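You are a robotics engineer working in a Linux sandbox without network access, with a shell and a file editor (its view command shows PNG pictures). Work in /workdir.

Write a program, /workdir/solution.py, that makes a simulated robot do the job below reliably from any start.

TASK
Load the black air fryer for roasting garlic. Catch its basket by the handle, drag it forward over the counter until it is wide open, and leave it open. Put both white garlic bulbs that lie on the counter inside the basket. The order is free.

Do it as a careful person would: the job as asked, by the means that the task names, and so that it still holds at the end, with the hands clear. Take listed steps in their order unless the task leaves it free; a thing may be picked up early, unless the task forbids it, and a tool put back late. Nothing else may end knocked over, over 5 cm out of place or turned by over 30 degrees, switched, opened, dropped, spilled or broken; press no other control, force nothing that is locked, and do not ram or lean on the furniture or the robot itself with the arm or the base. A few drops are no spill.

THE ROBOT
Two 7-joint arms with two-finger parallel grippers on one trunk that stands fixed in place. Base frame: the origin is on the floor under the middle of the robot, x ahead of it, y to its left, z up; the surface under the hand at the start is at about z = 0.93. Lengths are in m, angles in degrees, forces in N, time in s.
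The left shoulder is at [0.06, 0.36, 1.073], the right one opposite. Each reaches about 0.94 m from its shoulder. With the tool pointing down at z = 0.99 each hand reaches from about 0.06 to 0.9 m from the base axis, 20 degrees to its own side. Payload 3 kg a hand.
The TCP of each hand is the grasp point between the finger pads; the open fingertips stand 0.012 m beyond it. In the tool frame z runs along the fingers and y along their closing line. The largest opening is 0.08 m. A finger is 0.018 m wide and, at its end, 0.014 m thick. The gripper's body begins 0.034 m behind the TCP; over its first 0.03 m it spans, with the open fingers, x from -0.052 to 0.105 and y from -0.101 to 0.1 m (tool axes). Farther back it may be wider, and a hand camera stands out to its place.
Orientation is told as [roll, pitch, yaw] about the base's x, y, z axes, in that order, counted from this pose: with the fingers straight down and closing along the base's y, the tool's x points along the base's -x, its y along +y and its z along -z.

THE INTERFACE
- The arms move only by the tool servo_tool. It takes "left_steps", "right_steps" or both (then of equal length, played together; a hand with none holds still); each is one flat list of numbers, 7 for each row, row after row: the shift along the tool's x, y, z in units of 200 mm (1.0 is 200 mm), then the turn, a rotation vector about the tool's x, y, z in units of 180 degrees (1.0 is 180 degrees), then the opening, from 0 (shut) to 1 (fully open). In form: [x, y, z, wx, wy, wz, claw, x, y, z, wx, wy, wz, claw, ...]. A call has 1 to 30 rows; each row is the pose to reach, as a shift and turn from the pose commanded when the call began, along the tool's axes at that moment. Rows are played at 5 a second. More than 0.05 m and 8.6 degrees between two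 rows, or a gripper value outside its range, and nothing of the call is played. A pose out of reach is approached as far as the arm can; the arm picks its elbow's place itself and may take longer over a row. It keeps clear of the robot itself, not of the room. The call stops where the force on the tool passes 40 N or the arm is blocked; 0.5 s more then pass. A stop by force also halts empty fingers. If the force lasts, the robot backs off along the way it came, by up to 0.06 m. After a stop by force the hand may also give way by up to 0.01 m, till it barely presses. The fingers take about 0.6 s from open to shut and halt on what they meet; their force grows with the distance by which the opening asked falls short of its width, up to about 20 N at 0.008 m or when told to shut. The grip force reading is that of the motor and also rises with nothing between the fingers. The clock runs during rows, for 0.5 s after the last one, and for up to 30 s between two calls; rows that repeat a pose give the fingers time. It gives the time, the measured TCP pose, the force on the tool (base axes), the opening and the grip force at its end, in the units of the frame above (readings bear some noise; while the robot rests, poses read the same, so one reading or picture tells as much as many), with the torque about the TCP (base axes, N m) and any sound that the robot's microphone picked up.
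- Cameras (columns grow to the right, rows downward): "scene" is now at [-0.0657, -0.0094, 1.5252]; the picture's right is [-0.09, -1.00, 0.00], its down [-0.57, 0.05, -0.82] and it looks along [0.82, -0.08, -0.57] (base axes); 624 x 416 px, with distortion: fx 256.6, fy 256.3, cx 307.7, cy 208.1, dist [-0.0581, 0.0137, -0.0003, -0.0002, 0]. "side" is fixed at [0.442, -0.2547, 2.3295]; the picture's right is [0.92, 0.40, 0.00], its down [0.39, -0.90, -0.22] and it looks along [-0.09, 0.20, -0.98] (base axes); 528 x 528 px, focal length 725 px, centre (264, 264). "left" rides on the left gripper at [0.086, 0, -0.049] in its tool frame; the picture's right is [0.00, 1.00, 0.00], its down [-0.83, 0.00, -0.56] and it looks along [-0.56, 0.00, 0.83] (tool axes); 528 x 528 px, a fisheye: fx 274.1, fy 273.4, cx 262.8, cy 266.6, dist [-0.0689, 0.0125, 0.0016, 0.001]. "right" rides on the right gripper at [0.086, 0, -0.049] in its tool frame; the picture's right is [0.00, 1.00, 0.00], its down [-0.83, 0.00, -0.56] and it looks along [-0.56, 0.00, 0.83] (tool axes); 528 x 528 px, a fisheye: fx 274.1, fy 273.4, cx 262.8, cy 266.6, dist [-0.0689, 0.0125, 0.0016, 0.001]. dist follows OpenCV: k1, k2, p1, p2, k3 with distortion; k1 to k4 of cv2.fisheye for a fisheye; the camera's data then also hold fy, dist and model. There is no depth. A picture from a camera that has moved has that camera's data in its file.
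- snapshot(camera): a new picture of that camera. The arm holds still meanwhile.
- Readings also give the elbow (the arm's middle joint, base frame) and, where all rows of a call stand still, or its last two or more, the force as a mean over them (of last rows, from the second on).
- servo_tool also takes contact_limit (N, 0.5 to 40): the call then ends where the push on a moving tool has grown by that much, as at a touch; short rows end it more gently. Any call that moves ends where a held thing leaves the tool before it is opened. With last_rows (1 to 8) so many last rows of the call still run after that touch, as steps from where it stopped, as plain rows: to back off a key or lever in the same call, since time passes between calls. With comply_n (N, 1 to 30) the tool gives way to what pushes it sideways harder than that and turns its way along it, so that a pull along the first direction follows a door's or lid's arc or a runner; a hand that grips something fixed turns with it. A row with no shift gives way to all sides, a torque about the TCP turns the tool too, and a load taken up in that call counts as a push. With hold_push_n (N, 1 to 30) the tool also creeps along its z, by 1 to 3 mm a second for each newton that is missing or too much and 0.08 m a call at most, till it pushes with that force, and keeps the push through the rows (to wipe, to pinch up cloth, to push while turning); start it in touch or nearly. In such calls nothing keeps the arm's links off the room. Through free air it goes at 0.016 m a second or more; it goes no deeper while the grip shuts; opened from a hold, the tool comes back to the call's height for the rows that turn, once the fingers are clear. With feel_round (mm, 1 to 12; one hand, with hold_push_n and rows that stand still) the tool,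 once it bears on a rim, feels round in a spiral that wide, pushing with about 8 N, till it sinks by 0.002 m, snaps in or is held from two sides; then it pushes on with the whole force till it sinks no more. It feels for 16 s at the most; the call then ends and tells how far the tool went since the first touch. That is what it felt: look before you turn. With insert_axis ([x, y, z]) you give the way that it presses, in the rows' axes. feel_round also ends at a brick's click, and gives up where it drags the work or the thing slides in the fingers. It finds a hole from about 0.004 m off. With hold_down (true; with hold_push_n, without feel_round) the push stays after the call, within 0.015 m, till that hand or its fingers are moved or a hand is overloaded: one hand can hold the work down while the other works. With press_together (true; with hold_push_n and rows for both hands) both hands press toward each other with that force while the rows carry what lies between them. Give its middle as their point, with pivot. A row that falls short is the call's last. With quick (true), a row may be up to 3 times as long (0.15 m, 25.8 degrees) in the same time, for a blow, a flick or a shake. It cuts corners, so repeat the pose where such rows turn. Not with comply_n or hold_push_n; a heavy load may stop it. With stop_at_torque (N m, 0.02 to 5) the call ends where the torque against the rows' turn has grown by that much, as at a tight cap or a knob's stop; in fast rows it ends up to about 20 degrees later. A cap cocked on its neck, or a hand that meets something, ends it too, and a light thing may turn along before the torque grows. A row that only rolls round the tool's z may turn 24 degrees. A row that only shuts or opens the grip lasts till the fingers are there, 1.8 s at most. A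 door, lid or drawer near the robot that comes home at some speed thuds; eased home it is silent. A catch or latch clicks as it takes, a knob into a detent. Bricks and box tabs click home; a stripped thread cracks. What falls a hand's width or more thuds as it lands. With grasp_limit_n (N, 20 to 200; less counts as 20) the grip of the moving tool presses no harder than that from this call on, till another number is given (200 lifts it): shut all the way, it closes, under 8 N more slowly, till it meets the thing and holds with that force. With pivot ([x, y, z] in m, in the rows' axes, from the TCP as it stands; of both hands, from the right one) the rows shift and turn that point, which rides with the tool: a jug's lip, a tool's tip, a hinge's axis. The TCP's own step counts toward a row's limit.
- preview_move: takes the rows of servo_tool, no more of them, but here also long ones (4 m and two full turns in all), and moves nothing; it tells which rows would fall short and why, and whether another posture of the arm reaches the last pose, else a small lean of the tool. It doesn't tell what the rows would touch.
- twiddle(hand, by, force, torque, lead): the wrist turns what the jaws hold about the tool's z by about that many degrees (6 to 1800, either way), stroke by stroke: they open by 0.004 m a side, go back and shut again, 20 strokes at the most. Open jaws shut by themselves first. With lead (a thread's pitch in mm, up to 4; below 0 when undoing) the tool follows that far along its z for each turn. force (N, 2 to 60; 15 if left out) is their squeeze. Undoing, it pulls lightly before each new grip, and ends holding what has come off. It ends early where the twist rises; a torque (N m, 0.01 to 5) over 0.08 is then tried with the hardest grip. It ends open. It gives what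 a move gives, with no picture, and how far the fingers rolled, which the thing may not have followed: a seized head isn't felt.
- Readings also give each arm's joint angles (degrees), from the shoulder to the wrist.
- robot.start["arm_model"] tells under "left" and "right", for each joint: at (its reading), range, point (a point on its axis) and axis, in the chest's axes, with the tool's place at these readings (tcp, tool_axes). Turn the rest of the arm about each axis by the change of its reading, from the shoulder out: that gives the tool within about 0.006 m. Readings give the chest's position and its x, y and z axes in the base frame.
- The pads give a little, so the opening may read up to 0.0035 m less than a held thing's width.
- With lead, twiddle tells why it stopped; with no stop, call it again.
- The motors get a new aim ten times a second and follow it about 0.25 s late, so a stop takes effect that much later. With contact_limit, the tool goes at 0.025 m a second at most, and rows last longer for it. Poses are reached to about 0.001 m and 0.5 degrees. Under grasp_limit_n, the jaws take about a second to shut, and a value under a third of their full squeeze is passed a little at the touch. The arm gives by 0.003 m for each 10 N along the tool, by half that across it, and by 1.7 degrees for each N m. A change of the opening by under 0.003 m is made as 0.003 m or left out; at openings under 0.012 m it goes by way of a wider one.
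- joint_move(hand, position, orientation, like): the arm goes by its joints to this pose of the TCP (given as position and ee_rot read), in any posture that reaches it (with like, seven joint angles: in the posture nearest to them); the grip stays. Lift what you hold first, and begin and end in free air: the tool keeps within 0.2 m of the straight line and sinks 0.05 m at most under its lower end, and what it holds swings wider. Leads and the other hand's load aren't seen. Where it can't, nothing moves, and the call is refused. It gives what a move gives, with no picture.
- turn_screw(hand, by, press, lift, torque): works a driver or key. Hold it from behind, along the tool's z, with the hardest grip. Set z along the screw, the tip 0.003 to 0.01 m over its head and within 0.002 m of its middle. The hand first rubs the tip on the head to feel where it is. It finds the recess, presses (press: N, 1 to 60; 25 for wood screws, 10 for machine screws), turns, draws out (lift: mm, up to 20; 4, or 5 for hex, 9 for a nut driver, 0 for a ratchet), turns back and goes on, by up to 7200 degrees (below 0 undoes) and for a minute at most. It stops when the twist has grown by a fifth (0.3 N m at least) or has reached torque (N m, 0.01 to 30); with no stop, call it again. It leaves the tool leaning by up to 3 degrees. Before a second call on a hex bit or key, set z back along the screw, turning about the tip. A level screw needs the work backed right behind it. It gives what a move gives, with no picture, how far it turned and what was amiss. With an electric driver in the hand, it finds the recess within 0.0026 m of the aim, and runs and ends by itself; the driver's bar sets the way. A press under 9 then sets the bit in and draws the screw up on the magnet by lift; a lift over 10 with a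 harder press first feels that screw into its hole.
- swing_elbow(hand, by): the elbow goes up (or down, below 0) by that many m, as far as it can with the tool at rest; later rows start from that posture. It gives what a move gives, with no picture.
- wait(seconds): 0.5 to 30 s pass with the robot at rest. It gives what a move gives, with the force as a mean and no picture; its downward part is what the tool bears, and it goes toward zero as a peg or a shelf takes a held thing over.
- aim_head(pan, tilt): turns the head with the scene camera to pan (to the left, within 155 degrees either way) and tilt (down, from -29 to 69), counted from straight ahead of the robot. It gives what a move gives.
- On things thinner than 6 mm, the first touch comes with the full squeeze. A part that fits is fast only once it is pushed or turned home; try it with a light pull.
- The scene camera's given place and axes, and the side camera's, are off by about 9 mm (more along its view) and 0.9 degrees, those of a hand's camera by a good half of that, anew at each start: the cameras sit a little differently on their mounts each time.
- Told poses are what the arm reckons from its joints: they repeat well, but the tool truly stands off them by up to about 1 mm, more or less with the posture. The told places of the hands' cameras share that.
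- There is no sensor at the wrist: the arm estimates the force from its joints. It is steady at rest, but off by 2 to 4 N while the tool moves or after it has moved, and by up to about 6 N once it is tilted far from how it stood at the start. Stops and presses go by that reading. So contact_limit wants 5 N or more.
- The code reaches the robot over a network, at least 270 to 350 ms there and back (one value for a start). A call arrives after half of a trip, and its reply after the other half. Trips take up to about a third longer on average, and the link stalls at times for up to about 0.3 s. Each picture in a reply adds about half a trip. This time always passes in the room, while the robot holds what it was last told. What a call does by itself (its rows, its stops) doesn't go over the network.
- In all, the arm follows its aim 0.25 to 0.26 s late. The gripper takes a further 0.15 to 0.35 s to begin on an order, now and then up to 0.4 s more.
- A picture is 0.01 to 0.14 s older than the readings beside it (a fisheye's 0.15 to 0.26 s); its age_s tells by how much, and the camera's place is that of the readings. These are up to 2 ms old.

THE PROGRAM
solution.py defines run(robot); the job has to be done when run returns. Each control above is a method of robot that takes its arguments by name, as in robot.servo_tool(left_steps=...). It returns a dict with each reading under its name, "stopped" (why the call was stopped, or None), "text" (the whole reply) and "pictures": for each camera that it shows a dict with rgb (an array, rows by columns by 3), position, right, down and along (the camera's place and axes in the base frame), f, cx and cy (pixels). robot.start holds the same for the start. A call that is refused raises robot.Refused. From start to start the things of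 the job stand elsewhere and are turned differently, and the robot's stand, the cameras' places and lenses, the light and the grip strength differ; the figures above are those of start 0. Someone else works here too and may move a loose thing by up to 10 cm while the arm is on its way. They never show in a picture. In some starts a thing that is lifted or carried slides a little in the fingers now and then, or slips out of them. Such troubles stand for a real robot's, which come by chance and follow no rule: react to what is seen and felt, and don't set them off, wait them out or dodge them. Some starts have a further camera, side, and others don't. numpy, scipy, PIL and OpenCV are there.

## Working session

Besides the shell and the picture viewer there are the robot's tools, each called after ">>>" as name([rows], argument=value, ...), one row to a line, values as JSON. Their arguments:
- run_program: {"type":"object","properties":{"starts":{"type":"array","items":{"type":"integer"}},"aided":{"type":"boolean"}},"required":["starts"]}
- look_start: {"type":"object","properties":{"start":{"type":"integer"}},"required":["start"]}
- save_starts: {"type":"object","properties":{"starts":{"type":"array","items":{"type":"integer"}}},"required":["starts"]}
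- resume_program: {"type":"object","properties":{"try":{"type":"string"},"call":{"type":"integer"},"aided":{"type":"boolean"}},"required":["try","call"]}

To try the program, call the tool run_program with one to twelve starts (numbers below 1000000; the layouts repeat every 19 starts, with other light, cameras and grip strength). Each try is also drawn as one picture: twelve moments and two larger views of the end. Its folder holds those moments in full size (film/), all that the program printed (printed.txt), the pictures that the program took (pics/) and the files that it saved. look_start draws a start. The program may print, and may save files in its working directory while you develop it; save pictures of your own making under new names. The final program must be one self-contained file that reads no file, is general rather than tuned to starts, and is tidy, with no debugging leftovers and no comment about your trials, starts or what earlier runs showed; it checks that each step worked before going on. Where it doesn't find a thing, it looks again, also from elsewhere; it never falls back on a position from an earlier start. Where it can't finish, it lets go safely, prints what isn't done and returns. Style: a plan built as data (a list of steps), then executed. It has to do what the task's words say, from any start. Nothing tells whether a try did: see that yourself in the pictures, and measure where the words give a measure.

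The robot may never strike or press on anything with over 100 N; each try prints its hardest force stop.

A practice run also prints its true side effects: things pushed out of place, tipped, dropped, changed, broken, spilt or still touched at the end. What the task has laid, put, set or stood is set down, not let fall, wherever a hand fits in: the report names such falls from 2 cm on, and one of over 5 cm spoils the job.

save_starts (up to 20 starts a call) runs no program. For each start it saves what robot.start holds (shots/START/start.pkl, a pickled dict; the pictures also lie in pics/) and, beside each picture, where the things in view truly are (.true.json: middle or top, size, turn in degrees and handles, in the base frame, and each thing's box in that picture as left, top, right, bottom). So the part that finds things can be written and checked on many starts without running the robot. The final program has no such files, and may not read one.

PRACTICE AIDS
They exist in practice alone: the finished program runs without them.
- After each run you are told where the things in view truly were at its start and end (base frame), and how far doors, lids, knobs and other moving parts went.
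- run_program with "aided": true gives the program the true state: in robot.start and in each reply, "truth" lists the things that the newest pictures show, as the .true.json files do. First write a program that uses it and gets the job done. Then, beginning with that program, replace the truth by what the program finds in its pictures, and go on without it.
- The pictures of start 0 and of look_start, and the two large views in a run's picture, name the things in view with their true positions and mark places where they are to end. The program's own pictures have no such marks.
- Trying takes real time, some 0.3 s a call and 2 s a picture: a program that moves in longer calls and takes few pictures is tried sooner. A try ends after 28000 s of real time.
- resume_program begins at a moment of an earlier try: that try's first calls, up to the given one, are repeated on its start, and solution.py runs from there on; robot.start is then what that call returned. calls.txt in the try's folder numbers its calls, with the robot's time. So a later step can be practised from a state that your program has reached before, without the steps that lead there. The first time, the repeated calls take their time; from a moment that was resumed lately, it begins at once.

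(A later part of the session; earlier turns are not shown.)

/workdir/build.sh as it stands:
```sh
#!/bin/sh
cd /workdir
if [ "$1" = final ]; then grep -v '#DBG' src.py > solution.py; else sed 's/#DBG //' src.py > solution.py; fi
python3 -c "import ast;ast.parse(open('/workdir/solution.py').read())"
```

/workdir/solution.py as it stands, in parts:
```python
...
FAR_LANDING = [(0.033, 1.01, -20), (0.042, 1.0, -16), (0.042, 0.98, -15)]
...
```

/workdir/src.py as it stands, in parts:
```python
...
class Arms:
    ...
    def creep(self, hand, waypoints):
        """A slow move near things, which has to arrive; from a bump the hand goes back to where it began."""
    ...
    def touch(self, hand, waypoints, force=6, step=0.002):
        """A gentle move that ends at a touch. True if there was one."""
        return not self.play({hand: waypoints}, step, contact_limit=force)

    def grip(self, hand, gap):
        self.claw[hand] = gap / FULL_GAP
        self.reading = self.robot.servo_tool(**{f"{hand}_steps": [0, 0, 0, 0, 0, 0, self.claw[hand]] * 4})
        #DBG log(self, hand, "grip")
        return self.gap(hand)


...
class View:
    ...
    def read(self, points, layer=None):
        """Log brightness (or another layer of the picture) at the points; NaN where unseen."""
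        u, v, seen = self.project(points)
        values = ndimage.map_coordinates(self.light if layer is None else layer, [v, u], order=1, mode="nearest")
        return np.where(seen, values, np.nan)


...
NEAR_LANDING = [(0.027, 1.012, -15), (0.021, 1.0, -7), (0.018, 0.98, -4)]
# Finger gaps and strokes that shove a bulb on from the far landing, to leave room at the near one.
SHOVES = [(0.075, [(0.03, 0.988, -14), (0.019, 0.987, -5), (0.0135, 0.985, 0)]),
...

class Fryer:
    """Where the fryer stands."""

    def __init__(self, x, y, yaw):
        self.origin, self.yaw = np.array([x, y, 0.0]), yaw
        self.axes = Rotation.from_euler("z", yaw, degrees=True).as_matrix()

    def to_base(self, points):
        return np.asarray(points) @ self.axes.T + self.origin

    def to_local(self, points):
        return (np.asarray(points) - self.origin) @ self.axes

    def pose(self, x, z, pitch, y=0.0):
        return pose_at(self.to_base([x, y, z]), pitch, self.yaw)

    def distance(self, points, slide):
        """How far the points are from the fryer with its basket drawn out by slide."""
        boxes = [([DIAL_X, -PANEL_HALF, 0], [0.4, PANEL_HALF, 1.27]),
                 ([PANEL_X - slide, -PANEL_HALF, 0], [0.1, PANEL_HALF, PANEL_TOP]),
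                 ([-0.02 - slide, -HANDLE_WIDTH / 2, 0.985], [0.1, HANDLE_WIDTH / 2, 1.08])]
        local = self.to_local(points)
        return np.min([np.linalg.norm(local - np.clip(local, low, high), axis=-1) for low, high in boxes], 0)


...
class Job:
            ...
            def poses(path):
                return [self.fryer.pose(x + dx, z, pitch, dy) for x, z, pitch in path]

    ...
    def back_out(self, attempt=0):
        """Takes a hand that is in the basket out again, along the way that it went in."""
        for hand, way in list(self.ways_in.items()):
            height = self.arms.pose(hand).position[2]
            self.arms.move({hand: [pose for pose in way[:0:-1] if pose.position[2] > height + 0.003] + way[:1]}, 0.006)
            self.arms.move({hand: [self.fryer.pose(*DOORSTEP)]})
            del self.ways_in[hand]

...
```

```bash
cd /workdir && sed -n 330,640p src.py
```

```text
def measure_slide(view, fryer):
    """How far the basket is drawn out, by the outline of its front panel."""
    slides = np.arange(-0.01, TRAVEL + 0.02, 0.001)
    scores = [fryer_contrast(view, fryer, 0.004, slide) for slide in slides]
    best = slides[np.argmax([s["left edge"] + s["right edge"] + 0.3 * s["foot"] for s in scores])]
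    #DBG dbg("  slide", best.round(3))
    return float(np.clip(best, 0, TRAVEL))


# ---------------------------------------------------------------- the garlic and its surroundings

BULB_R, BULB_SQUAT, BULB_MIDDLE = 0.0255, 0.022, 0.017
GRASP_Z = COUNTER_Z + 0.023


def bulb_rings(view, centres, scales, layer=None):
    """The picture on rings round bulbs at these centres; scale 1 is a bulb's outline."""
    rays = centres - view.position
    rays /= np.linalg.norm(rays, axis=1, keepdims=True)
    level = np.cross(rays, [0, 0, 1]) + [0, 1e-6, 0]
    level /= np.linalg.norm(level, axis=1, keepdims=True)
    tall = np.hypot(BULB_R * rays[:, 2], BULB_SQUAT * np.hypot(rays[:, 0], rays[:, 1]))
    upward = np.cross(level, rays) * tall[:, None]
    turns = np.linspace(0, 2 * np.pi, 24, endpoint=False)[:, None]
    ring = BULB_R * level[:, None] * np.cos(turns) + upward[:, None] * np.sin(turns)
    return [view.read(centres[:, None] + scale * ring, layer) for scale in scales]


def find_bulbs(view, middle, span, floor=COUNTER_Z):
    """Middles of the garlic bulbs on a level, within span (x, y) of middle, the clearest first.
    A bulb is a round patch of the right size, lighter than nearly all around it and hardly coloured."""
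    z = floor + BULB_MIDDLE
    grid = lattice(*(np.arange(m - s, m + s, 0.004) for m, s in zip(middle, span)), z)
    top = view.read(grid)
    if np.isnan(top).all():
        return []
    top = np.nan_to_num(top, nan=np.nanmedian(top))
    blobs = ndimage.gaussian_filter(top, 3) - ndimage.gaussian_filter(top, 8)
    patches = []
    for centre in grid[(blobs == ndimage.maximum_filter(blobs, 7)) & (blobs > 0.04)]:
        for reach, step, scales in ((0.027, 0.003, (0.75, 1.25)), (0.015, 0.0015, (0.85, 1.15)),
                                    (0.003, 0.0005, (0.9, 1.1))):
            offsets = np.arange(-reach, reach + 1e-6, step)
            centres = lattice(centre[0] + offsets, centre[1] + offsets, z).reshape(-1, 3)
            inside, outside = bulb_rings(view, centres, scales)
            centre = centres[np.tanh(np.nan_to_num(inside - outside) / 0.3).mean(1).argmax()]
        core, rim, around = bulb_rings(view, centre[None], (0.35, 0.75, 1.4))
        contrast = np.percentile(np.nan_to_num(np.minimum(core, rim + 0.15) - around), 30)
        #DBG if 0.2 < contrast <= 0.28: dbg("    weak", np.round(centre[:2], 3), round(contrast, 2))
        if contrast > 0.28:
            own, others = map(np.nanmedian, bulb_rings(view, centre[None], (0.5, 1.4), view.warmth))
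            #DBG dbg("    patch", np.round(centre[:2], 4), round(contrast, 2), "warm %.2f %.2f" % (own, others))
            if own < min(others, 0.35) + 0.12 or np.nanmedian(core - around) > 1.2:  # black has no hue to go by
                patches.append((contrast, centre))
    return distinct(centre for _, centre in sorted(patches, key=lambda patch: -patch[0]))


def distinct(bulbs):
    """The bulbs without repeated sightings of the same one."""
    kept = []
    for bulb in bulbs:
        if all(apart(bulb, other) > 1.4 * BULB_R for other in kept):
            kept.append(bulb)
    return kept


class CounterMap:
    """What takes up the counter round the fryer: tall things at the back, low loose things, and its edge."""
    CELL, CORNER, LOW_TOP = 0.005, np.array([-0.45, -0.8]), COUNTER_Z + 0.045

    def __init__(self, view, fryer, bulbs):
        self.fryer = fryer
        local = lattice(np.arange(self.CORNER[0], 0.12, self.CELL), np.arange(self.CORNER[1], 0.8, self.CELL), COUNTER_Z)
        grid = fryer.to_base(local)
        light, warmth = (ndimage.median_filter(np.nan_to_num(view.read(grid, layer)), size)
                         for layer, size in ((view.light, 3), (view.warmth, 5)))
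        x, y = local[..., 0], local[..., 1]
        strip = (x > -0.2) & (x < -0.05) & (np.abs(y) < 0.55)
        warmth -= np.median(warmth[strip])
        bare = strip & (np.abs(warmth) < 0.05)
        light -= np.polyval(np.polyfit(y[bare], light[bare], 2), y.clip(-0.55, 0.55))
        odd = (light < -0.7) | (light - warmth > 0.3) | (warmth < -0.065) | (warmth > 0.16)
        for bulb in bulbs:
            ray = (bulb - view.position) / np.linalg.norm(bulb - view.position)
            odd &= np.linalg.norm(np.cross(grid - bulb, ray), axis=-1) > 1.6 * BULB_R
        odd = cv2.morphologyEx(odd.astype(np.uint8), cv2.MORPH_OPEN, np.ones((3, 3)))
        labels, _ = ndimage.label(cv2.morphologyEx(odd, cv2.MORPH_CLOSE, np.ones((5, 5))))
        things = (labels > 0) & (np.bincount(labels.ravel())[labels] > 40)
        edge = things & np.isin(labels, labels[0]) & (x < -0.15)
        tall = np.maximum.accumulate(things & np.isin(labels, labels[-1]) & (x > -0.12), 0)
        tall = ndimage.grey_closing(tall, (1, 41))  # no hand fits into a narrow gap
        low = things & ~tall & (x > -0.22)
        tall[-1] = edge[0] = low[0] = True
        masks = {"tall": tall, "low": low, "edge": edge}
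        self.fields = {kind: ndimage.distance_transform_edt(~mask) * self.CELL for kind, mask in masks.items()}
        #DBG cv2.imwrite("map.png", np.vstack([np.repeat((np.nan_to_num(np.exp(view.read(grid))) * 1.3).clip(0, 255)[::-1, ::-1, None], 3, 2), np.dstack(list(masks.values()))[::-1, ::-1] * 255]).astype(np.uint8))

    def distance(self, kind, points):
        """How far the points are, in plan, from the nearest thing of that kind."""
        cells = (self.fryer.to_local(points)[..., :2] - self.CORNER) / self.CELL
        flat = ndimage.map_coordinates(self.fields[kind], cells.reshape(-1, 2).T, order=1, mode="nearest")
        return flat.reshape(cells.shape[:-1])


# Balls (x, y, z, radius in the tool's frame) that cover the open hand, its camera and the last link.
HAND_BALLS = np.array(
    [(0, side * 0.048, z, r) for side in (1, -1) for z, r in ((0.002, 0.012), (-0.018, 0.016))]
    + [(0, y, z, 0.027) for y in (-0.08, -0.04, 0, 0.04, 0.08) for z in (-0.058, -0.085)]
    + [(0, 0, 0, 0.027), (-0.035, 0, -0.062, 0.024), (0.089, 0, -0.066, 0.024), (0.055, 0, -0.085, 0.015)]
    + [(0, 0, z, 0.048) for z in (-0.13, -0.17, -0.21, -0.25)] + [(0, y, -0.13, 0.03) for y in (-0.065, 0.065)])
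WRIST_BACK, WRIST_OFFSET, FOREARM_R, FOREARM_BULGE = 0.207, 0.088, 0.055, (0, 0.04, 0.08)
# Room wanted from the fryer, from tall things (which jut out over their footprint) and from low things.
COMFORT = np.array([0.022, 0.075, 0.015])


def tightness(room):
    return np.sum((np.maximum(COMFORT - room, 0) / [0.008, 0.018, 0.01]) ** 2)


def shoulder(hand):
    return np.array([0.06, SIDES[hand] * 0.36, 1.073])


def arm_balls(hand, poses):
    """Middles (by pose) and radii of balls that cover the hand and the end of the forearm."""
    positions, axes = map(np.array, zip(*poses))
    balls = [positions[:, None] + HAND_BALLS[:, :3] @ axes.transpose(0, 2, 1)]
    along = axes[:, :, 2]
    wrist = positions - WRIST_BACK * along
    inward = SIDES[hand] * np.cross(shoulder(hand) - wrist, along)
    inward /= np.linalg.norm(inward, axis=1, keepdims=True)
    joint = wrist + WRIST_OFFSET * SIDES[hand] * np.cross(along, inward)
    balls += [(joint + bulge * inward)[:, None] for bulge in FOREARM_BULGE]
    return np.concatenate(balls, 1), np.r_[HAND_BALLS[:, 3], [FOREARM_R] * len(FOREARM_BULGE)]


# ---------------------------------------------------------------- the job

Grasp = namedtuple("Grasp", "cost hand pitch pose")
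PARKED = {hand: pose_at([0.30, side * 0.45, 1.22]) for hand, side in SIDES.items()}
SLIDE_TOLERANCE, UNREACHABLE = 0.025, 100
HIGH, LANE_X, STAND_OFF, LIFT = 1.15, -0.18, 0.07, np.array([0, 0, 0.08])


def backed(pose, distance):
    return shifted(pose, -distance * pose.axes[:, 2])


class Job:
    """What is known of the scene, and the actions that change it."""

    def __init__(self, robot):
        self.robot, self.arms = robot, Arms(robot)
        self.mounts = {}
        self.fryer = self.map = None
        self.slide, self.located, self.surveyed = 0.0, False, False
        self.loose, self.inside = [], []
        self.tried, self.dismissed, self.ways_in = [], [], {}

    def look(self, camera):
        return View(self.robot.snapshot(camera=camera)["pictures"][camera], self.mounts.get(camera, np.zeros(6)))

    # -- getting about

    def clearance(self, hand, poses, slide, target=None):
        """For each pose, the arm's room from the fryer, from tall things and from low things."""
        balls, radii = arm_balls(hand, poses)
        low = np.hypot(self.map.distance("low", balls), np.maximum(balls[..., 2] - CounterMap.LOW_TOP, 0))
        for bulb in self.loose:
            if target is None or apart(bulb, target) > BULB_R:
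                low = np.minimum(low, np.linalg.norm(balls - bulb - [0, 0, 0.008], axis=-1) - BULB_R)
        tall = self.map.distance("tall", balls) + np.maximum(COUNTER_Z + 0.05 - balls[..., 2], 0)
        rooms = self.fryer.distance(balls, slide), tall, low
        return np.stack([(room - radii).min(1) for room in rooms], -1)

    def travel(self, hand, goal):
        """Takes the hand to the goal: straight if there is room, else from above or along the counter's edge."""
        def raised(pose):
            return shifted(pose, [0, 0, max(HIGH - pose.position[2], 0)])

        def in_lane(pose):
            return shifted(pose, self.fryer.axes[:, 0] * min(LANE_X - self.fryer.to_local(pose.position)[0], 0))

        def room(start, waypoints):
            return self.clearance(hand, [start, *trace(start, waypoints, 0.01)], self.slide).min(0)

        start = self.arms.pose(hand)
        up, over = raised(start), raised(goal)
        routes = []
        if (room(start, [goal]) >= COMFORT).all():
            routes.append([goal])
        if (room(up, [over]) >= COMFORT).all():
            routes.append([up, over, goal])
        routes.append([up, in_lane(up), in_lane(over), over, goal])
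        route = next((route for route in routes if self.arms.reaches(hand, route)), routes[-1])
        for waypoint in route:
            start = self.arms.pose(hand)
            if len(trace(start, [waypoint], 0.003)) == 1:
                continue
            if (room(start, [waypoint]) >= COMFORT * [0.5, 1, 0.5]).all():
                self.arms.move({hand: [waypoint]})
            else:
                self.arms.creep(hand, [waypoint])

    def parked(self, hand):
        return np.linalg.norm(self.arms.pose(hand).position - PARKED[hand].position) < 0.02

    def park(self, *hands):
        """Brings the hands out of the way and out of the head's view."""
        for hand in hands:
            if self.parked(hand):
                continue
            if self.map:
                self.travel(hand, PARKED[hand])
            else:
                _, y, z = self.arms.pose(hand).position
                x, _, height = PARKED[hand].position
                self.arms.move({hand: [pose_at([x, y, max(z, height)]), PARKED[hand]]})

    # -- finding things

    def calibrate(self, attempt):
        """Finds how the cameras sit on their mounts, from views of the counter's grain."""
        self.park(*SIDES)
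        self.robot.aim_head(pan=0, tilt=45)
        wide = self.look("scene")
        near = {hand: [] for hand in SIDES}
        for y, z, pitch, yaw in ((0.33, 1.15, 0, 35), (0.2, 1.15, 0, -35), (0.22, 1.10, -20, 0)):
            self.arms.move({hand: [pose_at([0.32, side * (y + 0.04 * attempt), z], pitch, side * yaw)]
                            for hand, side in SIDES.items()})
            for hand in SIDES:
                near[hand].append(self.look(hand))
        xs = np.arange(0.26, 0.64, 0.002)
        mounts = {hand: fit_mount(near[hand], lattice(xs, side * np.arange(0, 0.52, 0.002), COUNTER_Z))
                  for hand, side in SIDES.items()}
        trusted = [View(view.picture, mounts[hand]) for hand in SIDES for view in near[hand][:2]]
        mounts["scene"] = fit_mount([wide], lattice(xs, np.arange(-0.55, 0.55, 0.002), COUNTER_Z), trusted)
        self.mounts = mounts

    def locate_fryer(self, attempt):
        """Finds the fryer with the head camera, then measures it with both hand cameras."""
        self.park(*SIDES)
        self.robot.aim_head(pan=(0, 20, -20)[attempt % 3], tilt=40)
        fryer, views = find_fryer(self.look("scene")), []
        for hand in SIDES:
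            for vantage in ((-0.15, 1.15, -30), (-0.08, 1.11, -45)):
                self.arms.move({hand: [fryer.pose(*vantage)]})
                views.append(self.look(hand))
                if len(views) == 1:
                    fryer = refine_fryer(views, fryer)
            self.park(hand)
        self.robot.aim_head(pan=0, tilt=45)
        self.fryer, self.located = refine_fryer(views, fryer), True

    def on_counter(self, bulbs):
        """Those sightings that lie on the counter rather than on an appliance or past the edge."""
        return [bulb for bulb in bulbs
                if self.fryer.distance(bulb, self.slide) > 0.01 and self.map.distance("tall", bulb) > 0.005
                and self.map.distance("edge", bulb + BULB_R * self.fryer.axes[:, 0]) > 0.005]

    def look_about(self, hand):
        """Renews what is known of the loose bulbs round the hand."""
        view, middle = self.look(hand), self.arms.pose(hand).position
        seen = self.on_counter(find_bulbs(view, middle, (0.2, 0.2)))
        self.loose = distinct(seen + [bulb for bulb in self.loose
                                      if apart(bulb, middle) > 0.15 or not view.project(bulb)[2]])
        return seen

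    def look_inside(self, hand):
        """Counts the bulbs in the open basket; the hand has to be over it."""
        self.arms.grip(hand, FULL_GAP)
        self.arms.move({hand: [self.fryer.pose(*PEEP)]})
        bulbs = find_bulbs(self.look(hand), self.fryer.to_base([0.01, 0, 0]), (0.13, 0.13), BASKET_FLOOR)
        self.inside = [bulb for bulb in self.fryer.to_local(np.reshape(bulbs, (-1, 3))) if np.abs(bulb[:2]).max() < 0.1]
        #DBG dbg("  inside", np.round(self.inside, 4).tolist())
        self.arms.move({hand: [self.fryer.pose(*DOORSTEP)]})

    def survey(self, attempt):
        """Sees how far the basket is out and where the bulbs are; looks from elsewhere for missing ones."""
        self.park(*SIDES)
        view = self.look("scene")
        seen_slide = measure_slide(view, self.fryer)
        if abs(seen_slide - self.slide) > SLIDE_TOLERANCE:
            self.slide = seen_slide
        bulbs = find_bulbs(view, self.fryer.to_base([-0.1, 0, 0]), (0.2, 0.68))
        if self.map is None or self.slide < SLIDE_TOLERANCE:
            self.map = CounterMap(view, self.fryer, bulbs)
        self.loose = [bulb for bulb in self.on_counter(bulbs)
                      if all(apart(bulb, place) > BULB_R for place in self.dismissed)]
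        if self.is_open() and len(self.loose) + len(self.inside) != 2:
            self.travel("left", self.fryer.pose(*DOORSTEP))
            self.look_inside("left")
            self.park("left")
        for y in (0.24, -0.24, 0.48, -0.48):
            if len(self.loose) + len(self.inside) < 2:
                hand = "left" if y > 0 else "right"
                self.travel(hand, self.fryer.pose(-0.15, HIGH, 0, y))
                self.look_about(hand)
                self.park(hand)
        self.loose, self.surveyed = self.loose[:max(2 - len(self.inside), 0)], True
        #DBG dbg("  loose", np.round(self.fryer.to_local(np.reshape(self.loose, (-1, 3)))[:, :2], 3).tolist())

    # -- choosing grasps

    def grasps(self, place, slide, hands=SIDES, pitches=(-25, -15, 0, 15, 25), target=None):
        """The ways to grasp a bulb at this place, the roomiest and easiest first."""
        found = []
        for hand in hands:
            side = SIDES[hand]
```

```bash
cd /workdir && sed -n 640,1000p src.py
```

```text
            side = SIDES[hand]
            if side * place[1] < -0.12:
                continue
            for pitch in pitches:
                for yaw in side * np.arange(-90, 50, 15):
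                    pose = pose_at([*place[:2], GRASP_Z], pitch, yaw)
                    poses = [pose, backed(pose, STAND_OFF / 2), backed(pose, STAND_OFF)]
                    room = self.clearance(hand, poses, slide, place if target is None else target).min(0)
                    reach = [np.linalg.norm(backed(p, WRIST_BACK).position - shoulder(hand)) for p in poses]
                    if room[0] > 0.006 and room[1] > 0 and min(reach) > 0.27 and max(reach) < 0.72:
                        repeats = sum(apart(grasp.pose.position, place) < BULB_R
                                      and np.allclose(grasp.pose.axes, pose.axes) for grasp in self.tried)
                        cost = (tightness(room) + (max(0.30 - min(reach), 0) / 0.02) ** 2 + (yaw / 70) ** 2
                                + ((pitch + 12) / 30) ** 2 + (side * place[1] < 0) + 2 * repeats)
                        found.append(Grasp(cost, hand, pitch, pose))
        return sorted(found, key=lambda grasp: grasp.cost)

    def grasp_cost(self, bulb, slide):
        return min((grasp.cost for grasp in self.grasps(bulb, slide)), default=UNREACHABLE)

    def is_open(self):
        return self.slide > TRAVEL - 0.004

    def in_the_way(self, bulb):
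        """Whether the basket would run into this bulb, or leave the hand too little room to take it."""
        hindrance = self.grasp_cost(bulb, TRAVEL) - self.grasp_cost(bulb, 0.0)
        if self.is_open():
            return hindrance > 4
        return hindrance > 1.5 or self.fryer.distance(bulb, TRAVEL) < 0.09

    def free_spot(self, grasp):
        """A pose that sets the held bulb down on bare counter, where it is easily taken with the basket open;
        failing that, the pose that it was taken in."""
        ys = np.arange(0.25, 0.5, 0.03)
        spots = self.fryer.to_base(lattice([-0.15, -0.12, -0.09], np.r_[ys, -ys], GRASP_Z)).reshape(-1, 3)
        choices = []
        for spot in spots:
            if (self.map.distance("edge", spot) > 0.11 and self.map.distance("low", spot) > 0.06
                    and all(apart(spot, bulb) > 0.11 for bulb in self.loose)):
                for way in self.grasps(spot, TRAVEL, [grasp.hand], [grasp.pitch])[:1]:
                    choices.append((way.cost + 4 * apart(spot, grasp.pose.position), way.pose))
        poses = [pose for _, pose in sorted(choices, key=lambda choice: choice[0])[:6]]
        return next((pose for pose in poses if self.arms.reaches(grasp.hand, [shifted(pose, LIFT), pose])), grasp.pose)

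    # -- handling

    def approach(self, bulb):
        """Brings an open hand just over the bulb, following it if it has moved. Gives the grasp."""
        for _ in range(4):
            grasp = next((grasp for grasp in self.grasps(bulb, self.slide)[:12] if self.arms.reaches(
                grasp.hand, [shifted(grasp.pose, 2.5 * LIFT), backed(grasp.pose, STAND_OFF), grasp.pose])), None)
            if grasp is None:
                raise Setback("no grasp reaches the bulb")
            #DBG dbg("  grasp", grasp.hand, round(grasp.cost, 1), grasp.pitch, np.round(self.fryer.to_local(bulb)[:2], 3), self.clearance(grasp.hand, [grasp.pose], self.slide, bulb).round(3))
            self.park(*SIDES.keys() - {grasp.hand})
            self.travel(grasp.hand, backed(grasp.pose, STAND_OFF))
            seen = min(self.look_about(grasp.hand), key=lambda seen: apart(seen, bulb), default=None)
            if seen is None:
                self.dismissed.append(bulb)
                raise Setback("the bulb is no longer there")
            if apart(seen, bulb) < 0.012:
                return grasp._replace(pose=Pose(np.r_[seen[:2], GRASP_Z], grasp.pose.axes))
            bulb = seen
        raise Setback("the bulb does not stay put")

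    def way_up(self, hand, pose):
        """The lift from a grasp, which leads away from appliances and from the counter's edge."""
        start, depth = shifted(pose, LIFT / 5), self.fryer.to_local(pose.position)[0]
        least = np.minimum(COMFORT, self.clearance(hand, [start], self.slide)[0]) - 0.002
        choices = []
        for inward in np.arange(-0.1, 0.11, 0.02):
            goal = shifted(pose, inward * self.fryer.axes[:, 0] + LIFT)
            way = [start, shifted(goal, -LIFT / 2), goal]
            room = self.clearance(hand, trace(start, way[1:], 0.01), self.slide)
            if (room >= least).all():
                choices.append((tightness(room[-1]) + 10 * max(-0.12 - depth - inward, 0) + abs(inward), way))
        ways = [way for _, way in sorted(choices, key=lambda choice: choice[0])]
        return next((way for way in ways if self.arms.reaches(hand, way)), [shifted(pose, LIFT)])

    def take(self, grasp):
        """Closes the hand on the bulb under it and lifts it."""
        hand, pose = grasp.hand, grasp.pose
        self.tried.append(grasp)
        self.arms.creep(hand, [backed(pose, STAND_OFF - 0.015), pose])
        self.loose = [bulb for bulb in self.loose if apart(bulb, pose.position) > BULB_R]
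        if not 0.03 < self.arms.grip(hand, 0) < 0.066:
            self.arms.grip(hand, FULL_GAP)
            raise Setback("the fingers missed the bulb")
        self.arms.move({hand: self.way_up(hand, pose)}, 0.012)
        self.check_hold(hand)

    def check_hold(self, hand):
        if not self.arms.holds(hand):
            raise Setback("the bulb slipped out of the fingers")

    def set_on_counter(self, hand, pose):
        """Lowers the held bulb until it touches the counter, and lets go."""
        self.travel(hand, shifted(pose, LIFT))
        self.arms.creep(hand, [shifted(pose, [0, 0, 0.025])])
        self.arms.touch(hand, [shifted(pose, [0, 0, -0.004])])
        self.arms.grip(hand, FULL_GAP)
        self.arms.creep(hand, [backed(pose, STAND_OFF)])

    def set_in_basket(self, hand):
        """Takes the held bulb down into the basket and lets go of it on the floor.
        Where the hand catches on the way, it backs out and tries a little to one side."""
        far_is_free = all(apart(bulb, [FAR_LANDING[-1][0], 0]) > 2 * BULB_R + 0.005 for bulb in self.inside)
        landing = FAR_LANDING if far_is_free else NEAR_LANDING
        for dx, dy in ((0, 0), (0, 0.004), (0, -0.004), (-0.004, 0), (0.004, 0)):
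            def poses(path):
                return [self.fryer.pose(x + dx, z, pitch, dy) for x, z, pitch in path]

            way = self.ways_in[hand] = poses(WAY_IN + landing)
            self.arms.move({hand: way[:1]}, 0.015)
            if self.arms.play({hand: way[1:len(WAY_IN)]}, 0.004, contact_limit=10):
                self.arms.touch(hand, way[len(WAY_IN):])
                self.check_hold(hand)
                self.arms.grip(hand, 0.075)
                for gap, stroke in [] if self.inside else SHOVES:
                    self.arms.grip(hand, gap)
                    self.arms.creep(hand, poses(stroke))
                return self.back_out()
            self.back_out()
            self.check_hold(hand)
        raise Setback("the hand does not get into the basket")

    def back_out(self, attempt=0):
        """Takes a hand that is in the basket out again, along the way that it went in."""
        for hand, way in list(self.ways_in.items()):
            height = self.arms.pose(hand).position[2]
            self.arms.move({hand: [pose for pose in way[:0:-1] if pose.position[2] > height + 0.003] + way[:1]}, 0.006)
            self.arms.move({hand: [self.fryer.pose(*DOORSTEP)]})
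            del self.ways_in[hand]

    def slide_basket(self, goal):
        """Catches the basket by its handle and moves it along its runners to an end stop."""
        hand = "right" if self.fryer.origin[1] > -0.02 else "left"
        handle, start = self.fryer.pose(-self.slide, HANDLE_Z, -35), self.slide
        outward, sideways = -self.fryer.axes[:, 0], self.fryer.axes[:, 1]
        clear_of_handle = 0.03 * outward + [0, 0, 0.045]

        def slide_now():
            return start + (self.arms.pose(hand).position - handle.position) @ outward

        def ahead(extra):
            return shifted(self.arms.pose(hand), (goal - slide_now() + np.sign(goal - start) * extra) * outward)

        self.travel(hand, shifted(handle, 2 * clear_of_handle))
        self.look_about(hand)
        if goal > start and any(self.fryer.distance(bulb, goal) < BULB_R + 0.005 for bulb in self.loose):
            raise Setback("a bulb lies in the basket's way")
        self.arms.creep(hand, [shifted(handle, clear_of_handle), handle])
        at_stop = False
        try:
            if abs(self.arms.grip(hand, 0) - HANDLE_WIDTH) > 0.008:
                self.located = start > SLIDE_TOLERANCE
                raise Setback("the fingers missed the handle")
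            # The grip centres the hand on the handle, which tells its place better than the cameras do.
            self.fryer.origin += sideways * self.fryer.to_local(self.arms.pose(hand).position)[1]
            if abs(goal - start) > SLIDE_TOLERANCE:
                self.arms.play({hand: [ahead(-0.012)]}, 0.01, comply_n=8)
            for force in (10, 30):  # stiff runners can feel like the end stop
                if self.arms.holds(hand) and not (at_stop and abs(slide_now() - goal) < 0.004):
                    at_stop = self.arms.touch(hand, [ahead(0.015)], force, 0.001)
            if not self.arms.holds(hand):
                at_stop = False
                raise Setback("the handle slipped out of the fingers")
        finally:
            self.arms.grip(hand, FULL_GAP)
            slide = np.clip(slide_now(), 0, TRAVEL)
            self.slide = goal if at_stop and abs(slide - goal) < SLIDE_TOLERANCE else slide
            #DBG dbg("  pulled", round(slide_now(), 4), at_stop, "y", self.fryer.origin[1].round(4))
            here = self.arms.pose(hand)
            self.arms.move({hand: [shifted(here, clear_of_handle), shifted(here, clear_of_handle + LIFT)]}, 0.015)

    def clear_way(self, attempt):
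        """Sets aside a bulb that is in the basket's way, after shutting the basket if it hinders that."""
        bulb = min(filter(self.in_the_way, self.loose), key=lambda bulb: self.grasp_cost(bulb, self.slide))
        if self.grasp_cost(bulb, self.slide) - self.grasp_cost(bulb, 0.0) > 4:
            return self.slide_basket(0.0)
        grasp = self.approach(bulb)
        if self.in_the_way(grasp.pose.position):
            self.take(grasp)
            self.set_on_counter(grasp.hand, self.free_spot(grasp))

    def open_basket(self, attempt):
        self.slide_basket(TRAVEL)

    def load_bulb(self, attempt):
        if not self.loose:
            raise Setback("no bulb is to be seen on the counter")
        grasp = self.approach(min(self.loose, key=lambda bulb: self.grasp_cost(bulb, self.slide)))
        self.take(grasp)
        self.travel(grasp.hand, self.fryer.pose(*DOORSTEP))
        self.check_hold(grasp.hand)
        self.set_in_basket(grasp.hand)
        self.look_inside(grasp.hand)

    def let_go(self, attempt):
        """Empties the hands: a bulb that is still held is set down on the counter."""
        for hand in SIDES:
            if self.arms.holds(hand):
                self.set_on_counter(hand, self.free_spot(self.tried[-1]))
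            elif self.arms.claw[hand] < 1:
                self.arms.grip(hand, FULL_GAP)


Step = namedtuple("Step", "goal reached act tries")
PLAN = [
    Step("the cameras are calibrated", lambda job: job.mounts, Job.calibrate, 3),
    Step("the fryer is found", lambda job: job.located, Job.locate_fryer, 5),
    Step("no hand is in the basket", lambda job: not job.ways_in, Job.back_out, 6),
    Step("the hands are empty", lambda job: min(job.arms.claw.values()) == 1, Job.let_go, 25),
    Step("the scene is surveyed", lambda job: job.surveyed, Job.survey, 50),
    Step("no bulb is in the basket's way", lambda job: not any(map(job.in_the_way, job.loose)), Job.clear_way, 12),
    Step("the basket is wide open", Job.is_open, Job.open_basket, 6),
    Step("one bulb is in the basket", lambda job: len(job.inside) >= 1, Job.load_bulb, 8),
    Step("both bulbs are in the basket", lambda job: len(job.inside) >= 2, Job.load_bulb, 8),
    Step("the hands are clear", lambda job: all(map(job.parked, SIDES)), lambda job, _: job.park(*SIDES), 3),
]


def run(robot):
    """Works on the first step of the plan whose goal doesn't hold, until all of them hold."""
    job, attempts = Job(robot), Counter()
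    while step := next((step for step in PLAN if not step.reached(job)), None):
        if attempts[step.goal] == step.tries:
            print("Not done:", "; ".join(step.goal for step in PLAN if not step.reached(job)))
            return
        #DBG if step.act not in (Job.survey, Job.let_go): dbg("STEP", step.goal, job.arms.reading["time_s"])
        job.surveyed = False
        try:
            step.act(job, attempts[step.goal])
        except (Setback, robot.Refused) as setback:
            print(f"Setback: {setback}")
            #DBG dbg("SETBACK", str(setback)[:70], job.arms.reading["time_s"])
        attempts[step.goal] += 1
    print("Done: the basket is open, with both bulbs inside.")
#DBG 
#DBG 
#DBG def log(arms, hand, options):
#DBG     r = arms.reading
#DBG     with open("moves.txt", "a") as f:
#DBG         print(r["time_s"], hand, r[hand + "_position"], r[hand + "_ee_rot"], "F", r[hand + "_force"], "gap", r[hand + "_finger_gap"], "q", r[hand + "_joint angles"], options or "", r["stopped"] or "", file=f)
#DBG 
#DBG 
#DBG def dbg(*a):
#DBG     with open("log.txt", "a") as f, np.printoptions(suppress=True, legacy="1.25"):
#DBG         print(*a, file=f)
```

```bash
cd /workdir && ls runs | tail -30; cat rep.sh mv.sh; cat stress.py; cat runs/014_start100/log.txt | cut -c1-170 | tail -50
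```

```text
010_start26
010_start35
011_start24
011_start27
011_start29
011_start31
011_start34
011_start36
011_start44
011_start54
012_start21
012_start28
012_start30
012_start32
012_start33
012_start37
012_start55
013_start100
013_start101
013_start102
013_start104
013_start105
014_start100
014_start102
014_start104
014_start106
014_start108
015_start104
015_start22
015_start30
#!/bin/sh
# short report of the newest try folders
cd /workdir
for d in $(ls -d runs/$1_*); do echo "== $d"; grep -v "weak\|patch\|mount\|alone\|fine [12]\|calibrated\|is found" $d/log.txt | sed 's/STEP/\nSTEP/; s/no bulb is in the basket.s way/clear/; s/the basket is wide open/open/; s/ bulbs* [isare]* in the basket//' | tr -s ' ' | tr '\n' '|' | sed 's/||/\n/g' | cut -c1-${2:-330}; echo; done
#!/bin/sh
awk -v a=$2 -v b=$3 '$1>a && $1<b' /workdir/runs/$1/moves.txt | sed 's/ q \[[^]]*\]//; s/, / /g; s/.contact_limit.: /cl/; s/stopped in//; s/(.* hand)://' | cut -c1-135


# ---- stress harness (development only)
def misplace(job, attempt):
    rng = np.random.default_rng(int(job.robot.start["pictures"]["scene"]["rgb"].sum()))
    grasp = job.approach(job.loose[rng.integers(2)])
    job.take(grasp)
    side = SIDES[grasp.hand]
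    for _ in range(3000):
        spot = job.fryer.to_base([rng.uniform(-0.09, 0.03), side * rng.uniform(0.03, 0.45), GRASP_Z])
        if job.map.distance("tall", spot) < 0.04 or job.fryer.distance(spot, 0) < 0.04:
            continue
        ways = job.grasps(spot, 0.0, [grasp.hand], [grasp.pitch, -25])
        if ways and 5 < job.grasp_cost(spot, 0.0) < 12 and ways[0].cost < 14 and job.arms.reaches(grasp.hand, [shifted(ways[0].pose, LIFT), ways[0].pose]):
            break
    dbg("  MISPLACE", job.fryer.to_local(spot).round(3), round(ways[0].cost, 1))
    job.set_on_counter(grasp.hand, ways[0].pose)
    job.misplaced = True


def beside(job, attempt):
    grasp = job.approach(min(job.loose, key=lambda b: job.grasp_cost(b, 0.0)))
    job.take(grasp)
    for x in (-0.09, -0.13):
        spot = job.fryer.to_base([x, SIDES[grasp.hand] * 0.168, GRASP_Z])
        ways = job.grasps(spot, 0.0, [grasp.hand], [grasp.pitch])
        if ways and all(apart(spot, b) > 0.07 for b in job.loose):
            break
    job.set_on_counter(grasp.hand, ways[0].pose)
    job.park(*SIDES)
    job.beside = True
    job.slide_basket(TRAVEL)


PLAN.insert(5, Step("misplaced", lambda job: hasattr(job, "misplaced") or len(job.tried) > 1, misplace, 4))
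PLAN.insert(6, Step("beside", lambda job: hasattr(job, "beside") or job.fryer.origin[0] < 0.57, beside, 2))
STEP one bulb is in the basket 529.9
  grasp left 0.1 -15 [-0.147  0.283] [[0.067 0.08  0.032]]
    patch [0.4515 0.3774] 0.77 warm 0.13 0.19
    patch [0.4995 0.5049] 0.42 warm 0.13 0.17
SETBACK stopped in row 7 (left hand): the held thing left the tool 545.5
  slide 0.192
    weak [ 0.441 -0.264] 0.2
    patch [ 0.4423 -0.2082] 0.35 warm 0.62 0.38
    patch [0.4428 0.3903] 0.77 warm 0.16 0.27
    patch [0.5093 0.5238] 0.45 warm 0.17 0.25
    patch [0.5048 0.5063] 0.85 warm 0.19 0.26
    weak [0.463 0.399] 0.27
    patch [0.5193 0.1228] 0.48 warm 0.14 0.05
  loose [[-0.09, 0.406], [-0.152, 0.289]]
STEP one bulb is in the basket 551.0
  grasp left 0.1 -15 [-0.152  0.289] [[0.052 0.086 0.06 ]]
    patch [0.4427 0.3921] 0.76 warm 0.12 0.18
SETBACK stopped in row 11 (left hand): the held thing left the tool 623.7
STEP no hand is in the basket 623.7
  slide 0.192
    weak [0.426 0.799] 0.23
    patch [0.5098 0.5278] 0.37 warm 0.18 0.25
    patch [0.5043 0.5073] 0.86 warm 0.19 0.26
    patch [0.5218 0.1238] 0.42 warm 0.14 0.02
    patch [0.6373 0.1155] 1.96 warm 0.21 0.02
  inside [[0.0449, 0.0158, 0.979]]
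  loose [[-0.091, 0.407]]
STEP both bulbs are in the basket 648.8
  grasp left 4.9 -25 [-0.091  0.407] [[0.138 0.036 0.012]]
    patch [0.5011 0.5043] 0.76 warm 0.10 0.17
SETBACK stopped in row 5 (left hand): the held thing left the tool 674.4
  slide 0.192
    weak [0.426 0.801] 0.22
    weak [ 0.441 -0.262] 0.23
    patch [0.5128 0.5238] 0.51 warm 0.19 0.25
    patch [0.5053 0.5088] 0.89 warm 0.18 0.27
    patch [0.5228 0.1238] 0.39 warm 0.15 0.04
  loose [[-0.09, 0.408]]
STEP both bulbs are in the basket 693.0
  grasp left 7.0 -25 [-0.09   0.408] [[0.123 0.036 0.037]]
    patch [0.5009 0.5064] 0.67 warm 0.12 0.18
    patch [0.5628 0.112 ] 0.82 warm 0.28 0.05
    patch [0.6423 0.114 ] 2.04 warm 0.21 0.02
  inside [[0.0499, 0.0143, 0.979], [-0.0296, 0.0117, 0.979]]
  slide 0.192
    weak [0.426 0.8  ] 0.2
    patch [ 0.4403 -0.2622] 0.29 warm 0.62 0.30
    patch [0.5218 0.1238] 0.32 warm 0.14 0.04
    patch [0.6763 0.7933] 0.28 warm 0.02 0.24
  loose []
```

```bash
cd /workdir && for r in 014_start100 014_start106 012_start21 012_start28; do echo == $r; grep -n "grip" runs/$r/moves.txt | awk '{print $1,$2,$3,$4,$5,$6,$7,$8,$9,$10,$11,$12,$13,$14}' | tail -24; done
```

```text
== 014_start100
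84:323.7 left [0.5008, 0.2745, 0.9529] [-0.1, -15.3, 15.0] F [-0.5, 1.2, 1.5] gap 0.0442
88:336.7 left [0.5007, 0.2741, 1.0335] [0.0, -14.8, 15.1] F [-0.4, 0.4, 1.7] gap 0.08
94:363.9 left [0.5137, 0.309, 0.9534] [0.2, -24.8, 14.9] F [-0.9, 1.0, 0.8] gap 0.0456
99:380.5 left [0.4448, 0.384, 0.9578] [0.0, -25.2, -0.2] F [-1.0, 1.3, -0.2] gap 0.08
108:416.4 left [0.5768, 0.2088, 0.9532] [0.4, -24.9, -15.1] F [-0.6, 2.1, 1.0] gap 0.0513
117:450.5 left [0.5056, 0.5034, 0.9534] [0.0, -24.7, 0.0] F [-0.4, 0.6, -0.3] gap 0.08
125:485.6 right [0.5922, 0.1001, 1.0365] [-0.1, -35.1, -0.6] F [-3.4, -4.8, -0.4] gap 0.0361
128:500.0 right [0.3975, 0.1001, 1.0361] [0.0, -35.3, 0.0] F [0.7, -0.1, -2.0] gap 0.08
133:520.1 left [0.4497, 0.3854, 0.9532] [0.0, -15.1, 0.2] F [-1.3, 0.7, 1.1] gap 0.0445
135:526.6 left [0.4492, 0.3856, 1.0219] [0.0, -15.2, -0.3] F [-0.5, 0.1, -2.1] gap 0.0796
139:541.4 left [0.4522, 0.3773, 0.9558] [0.6, -15.3, -15.0] F [-2.4, -0.4, 6.0] gap 0.0454
141:547.7 left [0.4514, 0.3779, 1.003] [-0.4, -14.8, -15.2] F [-1.5, 1.0, -1.3] gap 0.08
145:562.6 left [0.4434, 0.3927, 0.9535] [0.0, -14.9, 15.1] F [0.0, 2.3, 0.4] gap 0.0495
154:595.8 left [0.635, 0.1003, 0.9844] [0.2, -15.0, -0.3] F [-0.9, 0.9, 0.8] gap 0.0749
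155:597.4 left [0.635, 0.1003, 0.9844] [0.2, -15.0, -0.3] F [-0.8, 0.9, 0.8] gap 0.0749
157:604.4 left [0.6053, 0.0998, 0.985] [-0.1, -0.3, -0.3] F [-0.6, 0.6, 2.0] gap 0.0417
159:611.6 left [0.6214, 0.1001, 0.9878] [0.0, -13.9, -0.5] F [2.0, 1.0, -0.9] gap 0.0415
165:629.6 left [0.483, 0.101, 1.1603] [0.0, -20.0, -0.3] F [-0.6, 0.6, 1.2] gap 0.0796
168:640.6 left [0.4837, 0.1013, 1.1592] [0.0, -19.8, -0.4] F [-0.2, 0.6, -2.0] gap 0.0796
177:670.7 left [0.5011, 0.5042, 0.9538] [0.0, -25.2, 0.0] F [-1.6, 0.5, 0.4] gap 0.0504
179:676.6 left [0.4757, 0.5045, 0.9797] [0.1, -24.9, 0.0] F [0.1, -0.6, -1.6] gap 0.0796
189:716.1 left [0.5002, 0.5068, 0.9529] [0.5, -24.9, 14.4] F [0.8, -0.3, 0.3] gap 0.0523
199:747.1 left [0.6277, 0.099, 1.0274] [0.0, -23.0, -0.4] F [-0.7, 0.4, -0.2] gap 0.0754
203:758.4 left [0.4822, 0.1004, 1.1604] [0.0, -19.9, -0.3] F [0.9, 0.5, -0.8] gap 0.08
== 014_start106
20:79.9 right [0.4381, -0.1781, 0.9535] [-0.1, -15.3, 0.0] F [-1.7, 1.3, 2.7] gap 0.0516
30:116.9 right [0.5595, -0.2705, 0.9549] [-0.2, -24.5, 14.8] F [-1.6, 0.5, 1.2] gap 0.0799
39:152.6 right [0.3849, -0.3522, 0.9536] [0.4, -0.1, 0.2] F [-2.0, 1.4, 0.7] gap 0.0523
44:170.6 right [0.5003, -0.1145, 0.9535] [0.3, 0.0, 0.1] F [-1.3, 0.3, 0.6] gap 0.0799
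49:195.4 right [0.592, 0.0503, 1.0361] [-0.2, -35.1, -0.6] F [-3.5, -4.4, 1.4] gap 0.036
52:208.8 right [0.3972, 0.0502, 1.0359] [-0.1, -35.2, 0.0] F [-1.0, -0.7, -0.2] gap 0.0797
57:232.8 right [0.3969, 0.0503, 1.0361] [0.2, -34.7, -0.9] F [-3.4, -5.1, 0.9] gap 0.0362
60:245.4 right [0.5913, 0.0504, 1.0371] [0.1, -34.8, -0.9] F [-2.3, -0.8, 0.4] gap 0.0799
67:276.8 right [0.4991, -0.1136, 0.9535] [0.2, -15.3, -0.4] F [-2.5, 0.3, 0.8] gap 0.0523
72:293.8 right [0.4693, -0.2008, 0.9537] [-0.1, -14.9, 14.9] F [-1.5, -0.6, 0.0] gap 0.0799
77:319.1 right [0.5915, 0.0504, 1.0361] [0.1, -35.0, -0.3] F [-0.9, 3.0, 0.7] gap 0.036
80:333.6 right [0.3968, 0.0503, 1.036] [-0.1, -34.9, 0.0] F [-1.8, 0.9, 0.0] gap 0.0797
85:354.6 right [0.4718, -0.1989, 0.9532] [-0.3, -15.2, 15.2] F [-3.2, 0.9, -0.1] gap 0.0523
94:388.2 right [0.6339, 0.0496, 0.9852] [-0.2, -15.1, -0.5] F [-2.6, 0.5, 0.8] gap 0.0751
95:389.9 right [0.6339, 0.0496, 0.9852] [-0.2, -15.1, -0.5] F [-2.6, 0.4, 0.8] gap 0.0751
97:396.8 right [0.6045, 0.0502, 0.9851] [0.2, -0.1, -0.5] F [-3.5, 1.0, 0.7] gap 0.0398
103:421.1 right [0.4819, 0.051, 1.1607] [0.0, -20.1, -0.3] F [-2.0, 0.4, 0.5] gap 0.0799
106:434.3 left [0.4816, 0.051, 1.1591] [0.2, -20.1, -0.7] F [-1.0, 0.7, -1.3] gap 0.0799
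116:470.5 right [0.5609, -0.2697, 0.9526] [0.0, -24.8, 0.2] F [-2.8, 0.1, 1.4] gap 0.049
125:507.9 right [0.6108, 0.0505, 0.987] [0.2, -4.2, -0.6] F [-1.7, 0.6, 2.1] gap 0.0749
129:522.7 right [0.4818, 0.0513, 1.1602] [0.1, -20.0, -0.6] F [-2.2, 0.2, 1.1] gap 0.0799
== 012_start21
19:73.0 left [0.4067, 0.2501, 0.9542] [0.0, -15.0, 0.0] F [0.8, 0.9, 0.6] gap 0.0522
24:88.7 left [0.4224, 0.3032, 0.9541] [-0.3, -14.9, -15.0] F [1.1, 3.0, -0.4] gap 0.08
29:112.0 right [0.5416, 0.0507, 1.0353] [-0.1, -35.1, -0.1] F [0.5, -6.6, 1.5] gap 0.036
32:125.1 right [0.3469, 0.0503, 1.0352] [0.0, -35.0, 0.1] F [2.6, 0.3, 0.4] gap 0.08
37:144.7 left [0.4223, 0.3051, 0.9525] [-0.3, -15.1, -14.8] F [-1.2, 1.4, -0.8] gap 0.0522
46:176.6 left [0.5828, 0.0503, 0.9846] [0.1, -14.8, -0.4] F [0.3, 2.2, -1.1] gap 0.0752
47:178.2 left [0.5828, 0.0503, 0.9846] [0.1, -14.8, -0.4] F [0.3, 2.2, -1.0] gap 0.0752
49:185.0 left [0.5536, 0.0509, 0.9847] [-0.2, -0.1, -0.5] F [-0.4, 0.8, -2.1] gap 0.0382
51:192.7 left [0.5693, 0.0505, 0.988] [0.3, -13.7, -0.5] F [0.8, 2.0, -1.2] gap 0.0142
56:208.5 left [0.4308, 0.0521, 1.1591] [-0.1, -20.1, -0.6] F [0.2, 0.8, -1.8] gap 0.08
62:228.2 right [0.3568, -0.2777, 0.9539] [0.0, -0.1, 0.3] F [0.7, -0.4, 1.5] gap 0.052
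71:265.4 right [0.5591, 0.0512, 0.9863] [0.1, -4.3, -0.4] F [-1.1, 0.2, 0.9] gap 0.0748
75:279.5 right [0.4305, 0.0516, 1.1602] [-0.1, -20.0, -0.6] F [1.8, 0.3, 2.1] gap 0.08
== 012_start28
19:79.1 right [0.4993, -0.2002, 0.9538] [0.1, -15.1, 0.0] F [-0.3, 0.6, 0.6] gap 0.0508
24:95.4 right [0.4709, -0.2461, 0.9537] [-0.1, -15.1, 14.9] F [-0.3, 0.7, 1.2] gap 0.0798
29:120.0 right [0.5923, 0.0003, 1.0351] [-0.1, -34.7, -0.1] F [-3.7, -5.8, 0.2] gap 0.036
32:134.2 right [0.3974, 0.0, 1.0351] [0.0, -34.9, 0.1] F [-0.1, 0.4, 0.2] gap 0.08
37:154.7 right [0.4705, -0.2431, 0.9532] [0.1, -15.1, 15.1] F [-2.4, -0.8, 1.2] gap 0.05
46:187.3 right [0.6344, 0.0, 0.9852] [0.0, -14.9, 0.1] F [-0.7, -0.3, 0.6] gap 0.0749
47:189.0 right [0.6344, 0.0, 0.9852] [0.0, -14.9, 0.1] F [-0.6, -0.3, 0.7] gap 0.0749
49:196.0 right [0.6056, 0.0006, 0.985] [0.1, 0.0, -0.4] F [-0.3, -0.2, 1.2] gap 0.038
51:203.8 right [0.6219, -0.0002, 0.9877] [0.1, -13.9, -0.4] F [0.2, -0.9, -0.5] gap 0.0139
56:219.9 right [0.4833, 0.001, 1.1601] [-0.4, -19.7, -0.1] F [0.3, 0.7, -0.2] gap 0.08
62:241.4 left [0.388, 0.3058, 0.953] [-0.2, -15.0, 15.2] F [0.4, -2.4, 1.6] gap 0.0522
71:280.1 left [0.6113, -0.0002, 0.987] [-0.2, -4.3, 0.0] F [0.2, 0.4, 2.1] gap 0.0752
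75:294.9 left [0.4823, 0.0011, 1.1597] [0.0, -19.9, 0.2] F [-0.7, -1.0, 0.6] gap 0.08
```

```bash
cd /workdir && cp src.py src_before_shove.py && python3 - <<'E'
s=open('src.py').read()
old=s[s.index("# Finger gaps and strokes that shove"):s.index("\n\nclass Fryer:")]
new='''BASKET_GAP = 0.075
# Two shoves move a bulb on from the far landing, to leave room at the near one: the way back with
# open fingers, and the gap to which they close behind the bulb for the way forward to SHOVE_END.
SHOVES = [([(0.03, 0.988, -14), (0.019, 0.987, -5), (0.0135, 0.985, 0)], 0.038), ([(0.029, 0.988, -14)], 0.014)]
SHOVE_END = (0.044, 0.988, -15)
'''
s=s.replace(old,new)
old='''                self.arms.grip(hand, 0.075)
                for gap, stroke in [] if self.inside else SHOVES:
                    self.arms.grip(hand, gap)
                    self.arms.creep(hand, poses(stroke))
                return self.back_out()
'''
new='''                self.arms.grip(hand, BASKET_GAP)
                for back, gap in [] if self.inside else SHOVES:
                    self.arms.touch(hand, poses(back), 10, 0.004)
                    self.arms.grip(hand, gap)
                    self.arms.touch(hand, poses([*back[-2::-1], SHOVE_END]), 10, 0.004)
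                    self.arms.grip(hand, BASKET_GAP)  # in case the fingers have pinched the bulb
                return self.back_out()
'''
assert old in s
s=s.replace(old,new)
s=s.replace("Job.load_bulb, 8)","Job.load_bulb, 12)")
open('src.py','w').write(s)
E
python3 -c "
b=[1];print(b[-2::-1]);b=[1,2,3];print(b[-2::-1])"
grep -h "inside" runs/01[0-4]*/log.txt | grep -v "\], \[" | sort | cut -c1-60 | awk '{print $2,$3}' | tr '\n' ' '; ./build.sh && cat stress.py >> solution.py && tail -5 solution.py
```

```text
[]
[2, 1]
[[0.0449, 0.0158, [[0.0695, 0.0006, [[0.077, 0.0026, [[0.0785, -0.0002, [[0.0785, 0.0006, [[0.0785, 0.0011, [[0.0785, 0.0011, [[0.079, -0.0001, [[0.079, -0.0011, [[0.079, 0.0006, [[0.0795, 0.0021, [[0.08, -0.0008, [[0.08, -0.0039, [[0.08, 0.0001, [[0.08, 0.0008, [[0.08, 0.0011, [[0.08, 0.0014, [[0.08, 0.0027, [[0.08, 0.0031, [[0.0805, -0.001, [[0.0805, -0.0011, [[0.0805, 0.0033, [[0.081, -0.0, [[0.081, 0.0013, [[0.081, 0.0032, [[0.081, 0.0033, [[0.0815, 0.0001, [[0.0815, 0.0001, [[0.0815, 0.0014, [[0.082, 0.0039, [[0.0825, -0.0008, [[0.0825, -0.0018, [[0.083, 0.0013, []      job.slide_basket(TRAVEL)


PLAN.insert(5, Step("misplaced", lambda job: hasattr(job, "misplaced") or len(job.tried) > 1, misplace, 4))
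PLAN.insert(6, Step("beside", lambda job: hasattr(job, "beside") or job.fryer.origin[0] < 0.57, beside, 2))
```

```bash
cd /workdir && ./build.sh && cat >> solution.py <<'E'


# ---- pinch harness (development only)
FAR_LANDING[1:] = [(0.036, 1.0, -16), (0.036, 0.98, -15)]
E
```

```text
(no output)
```

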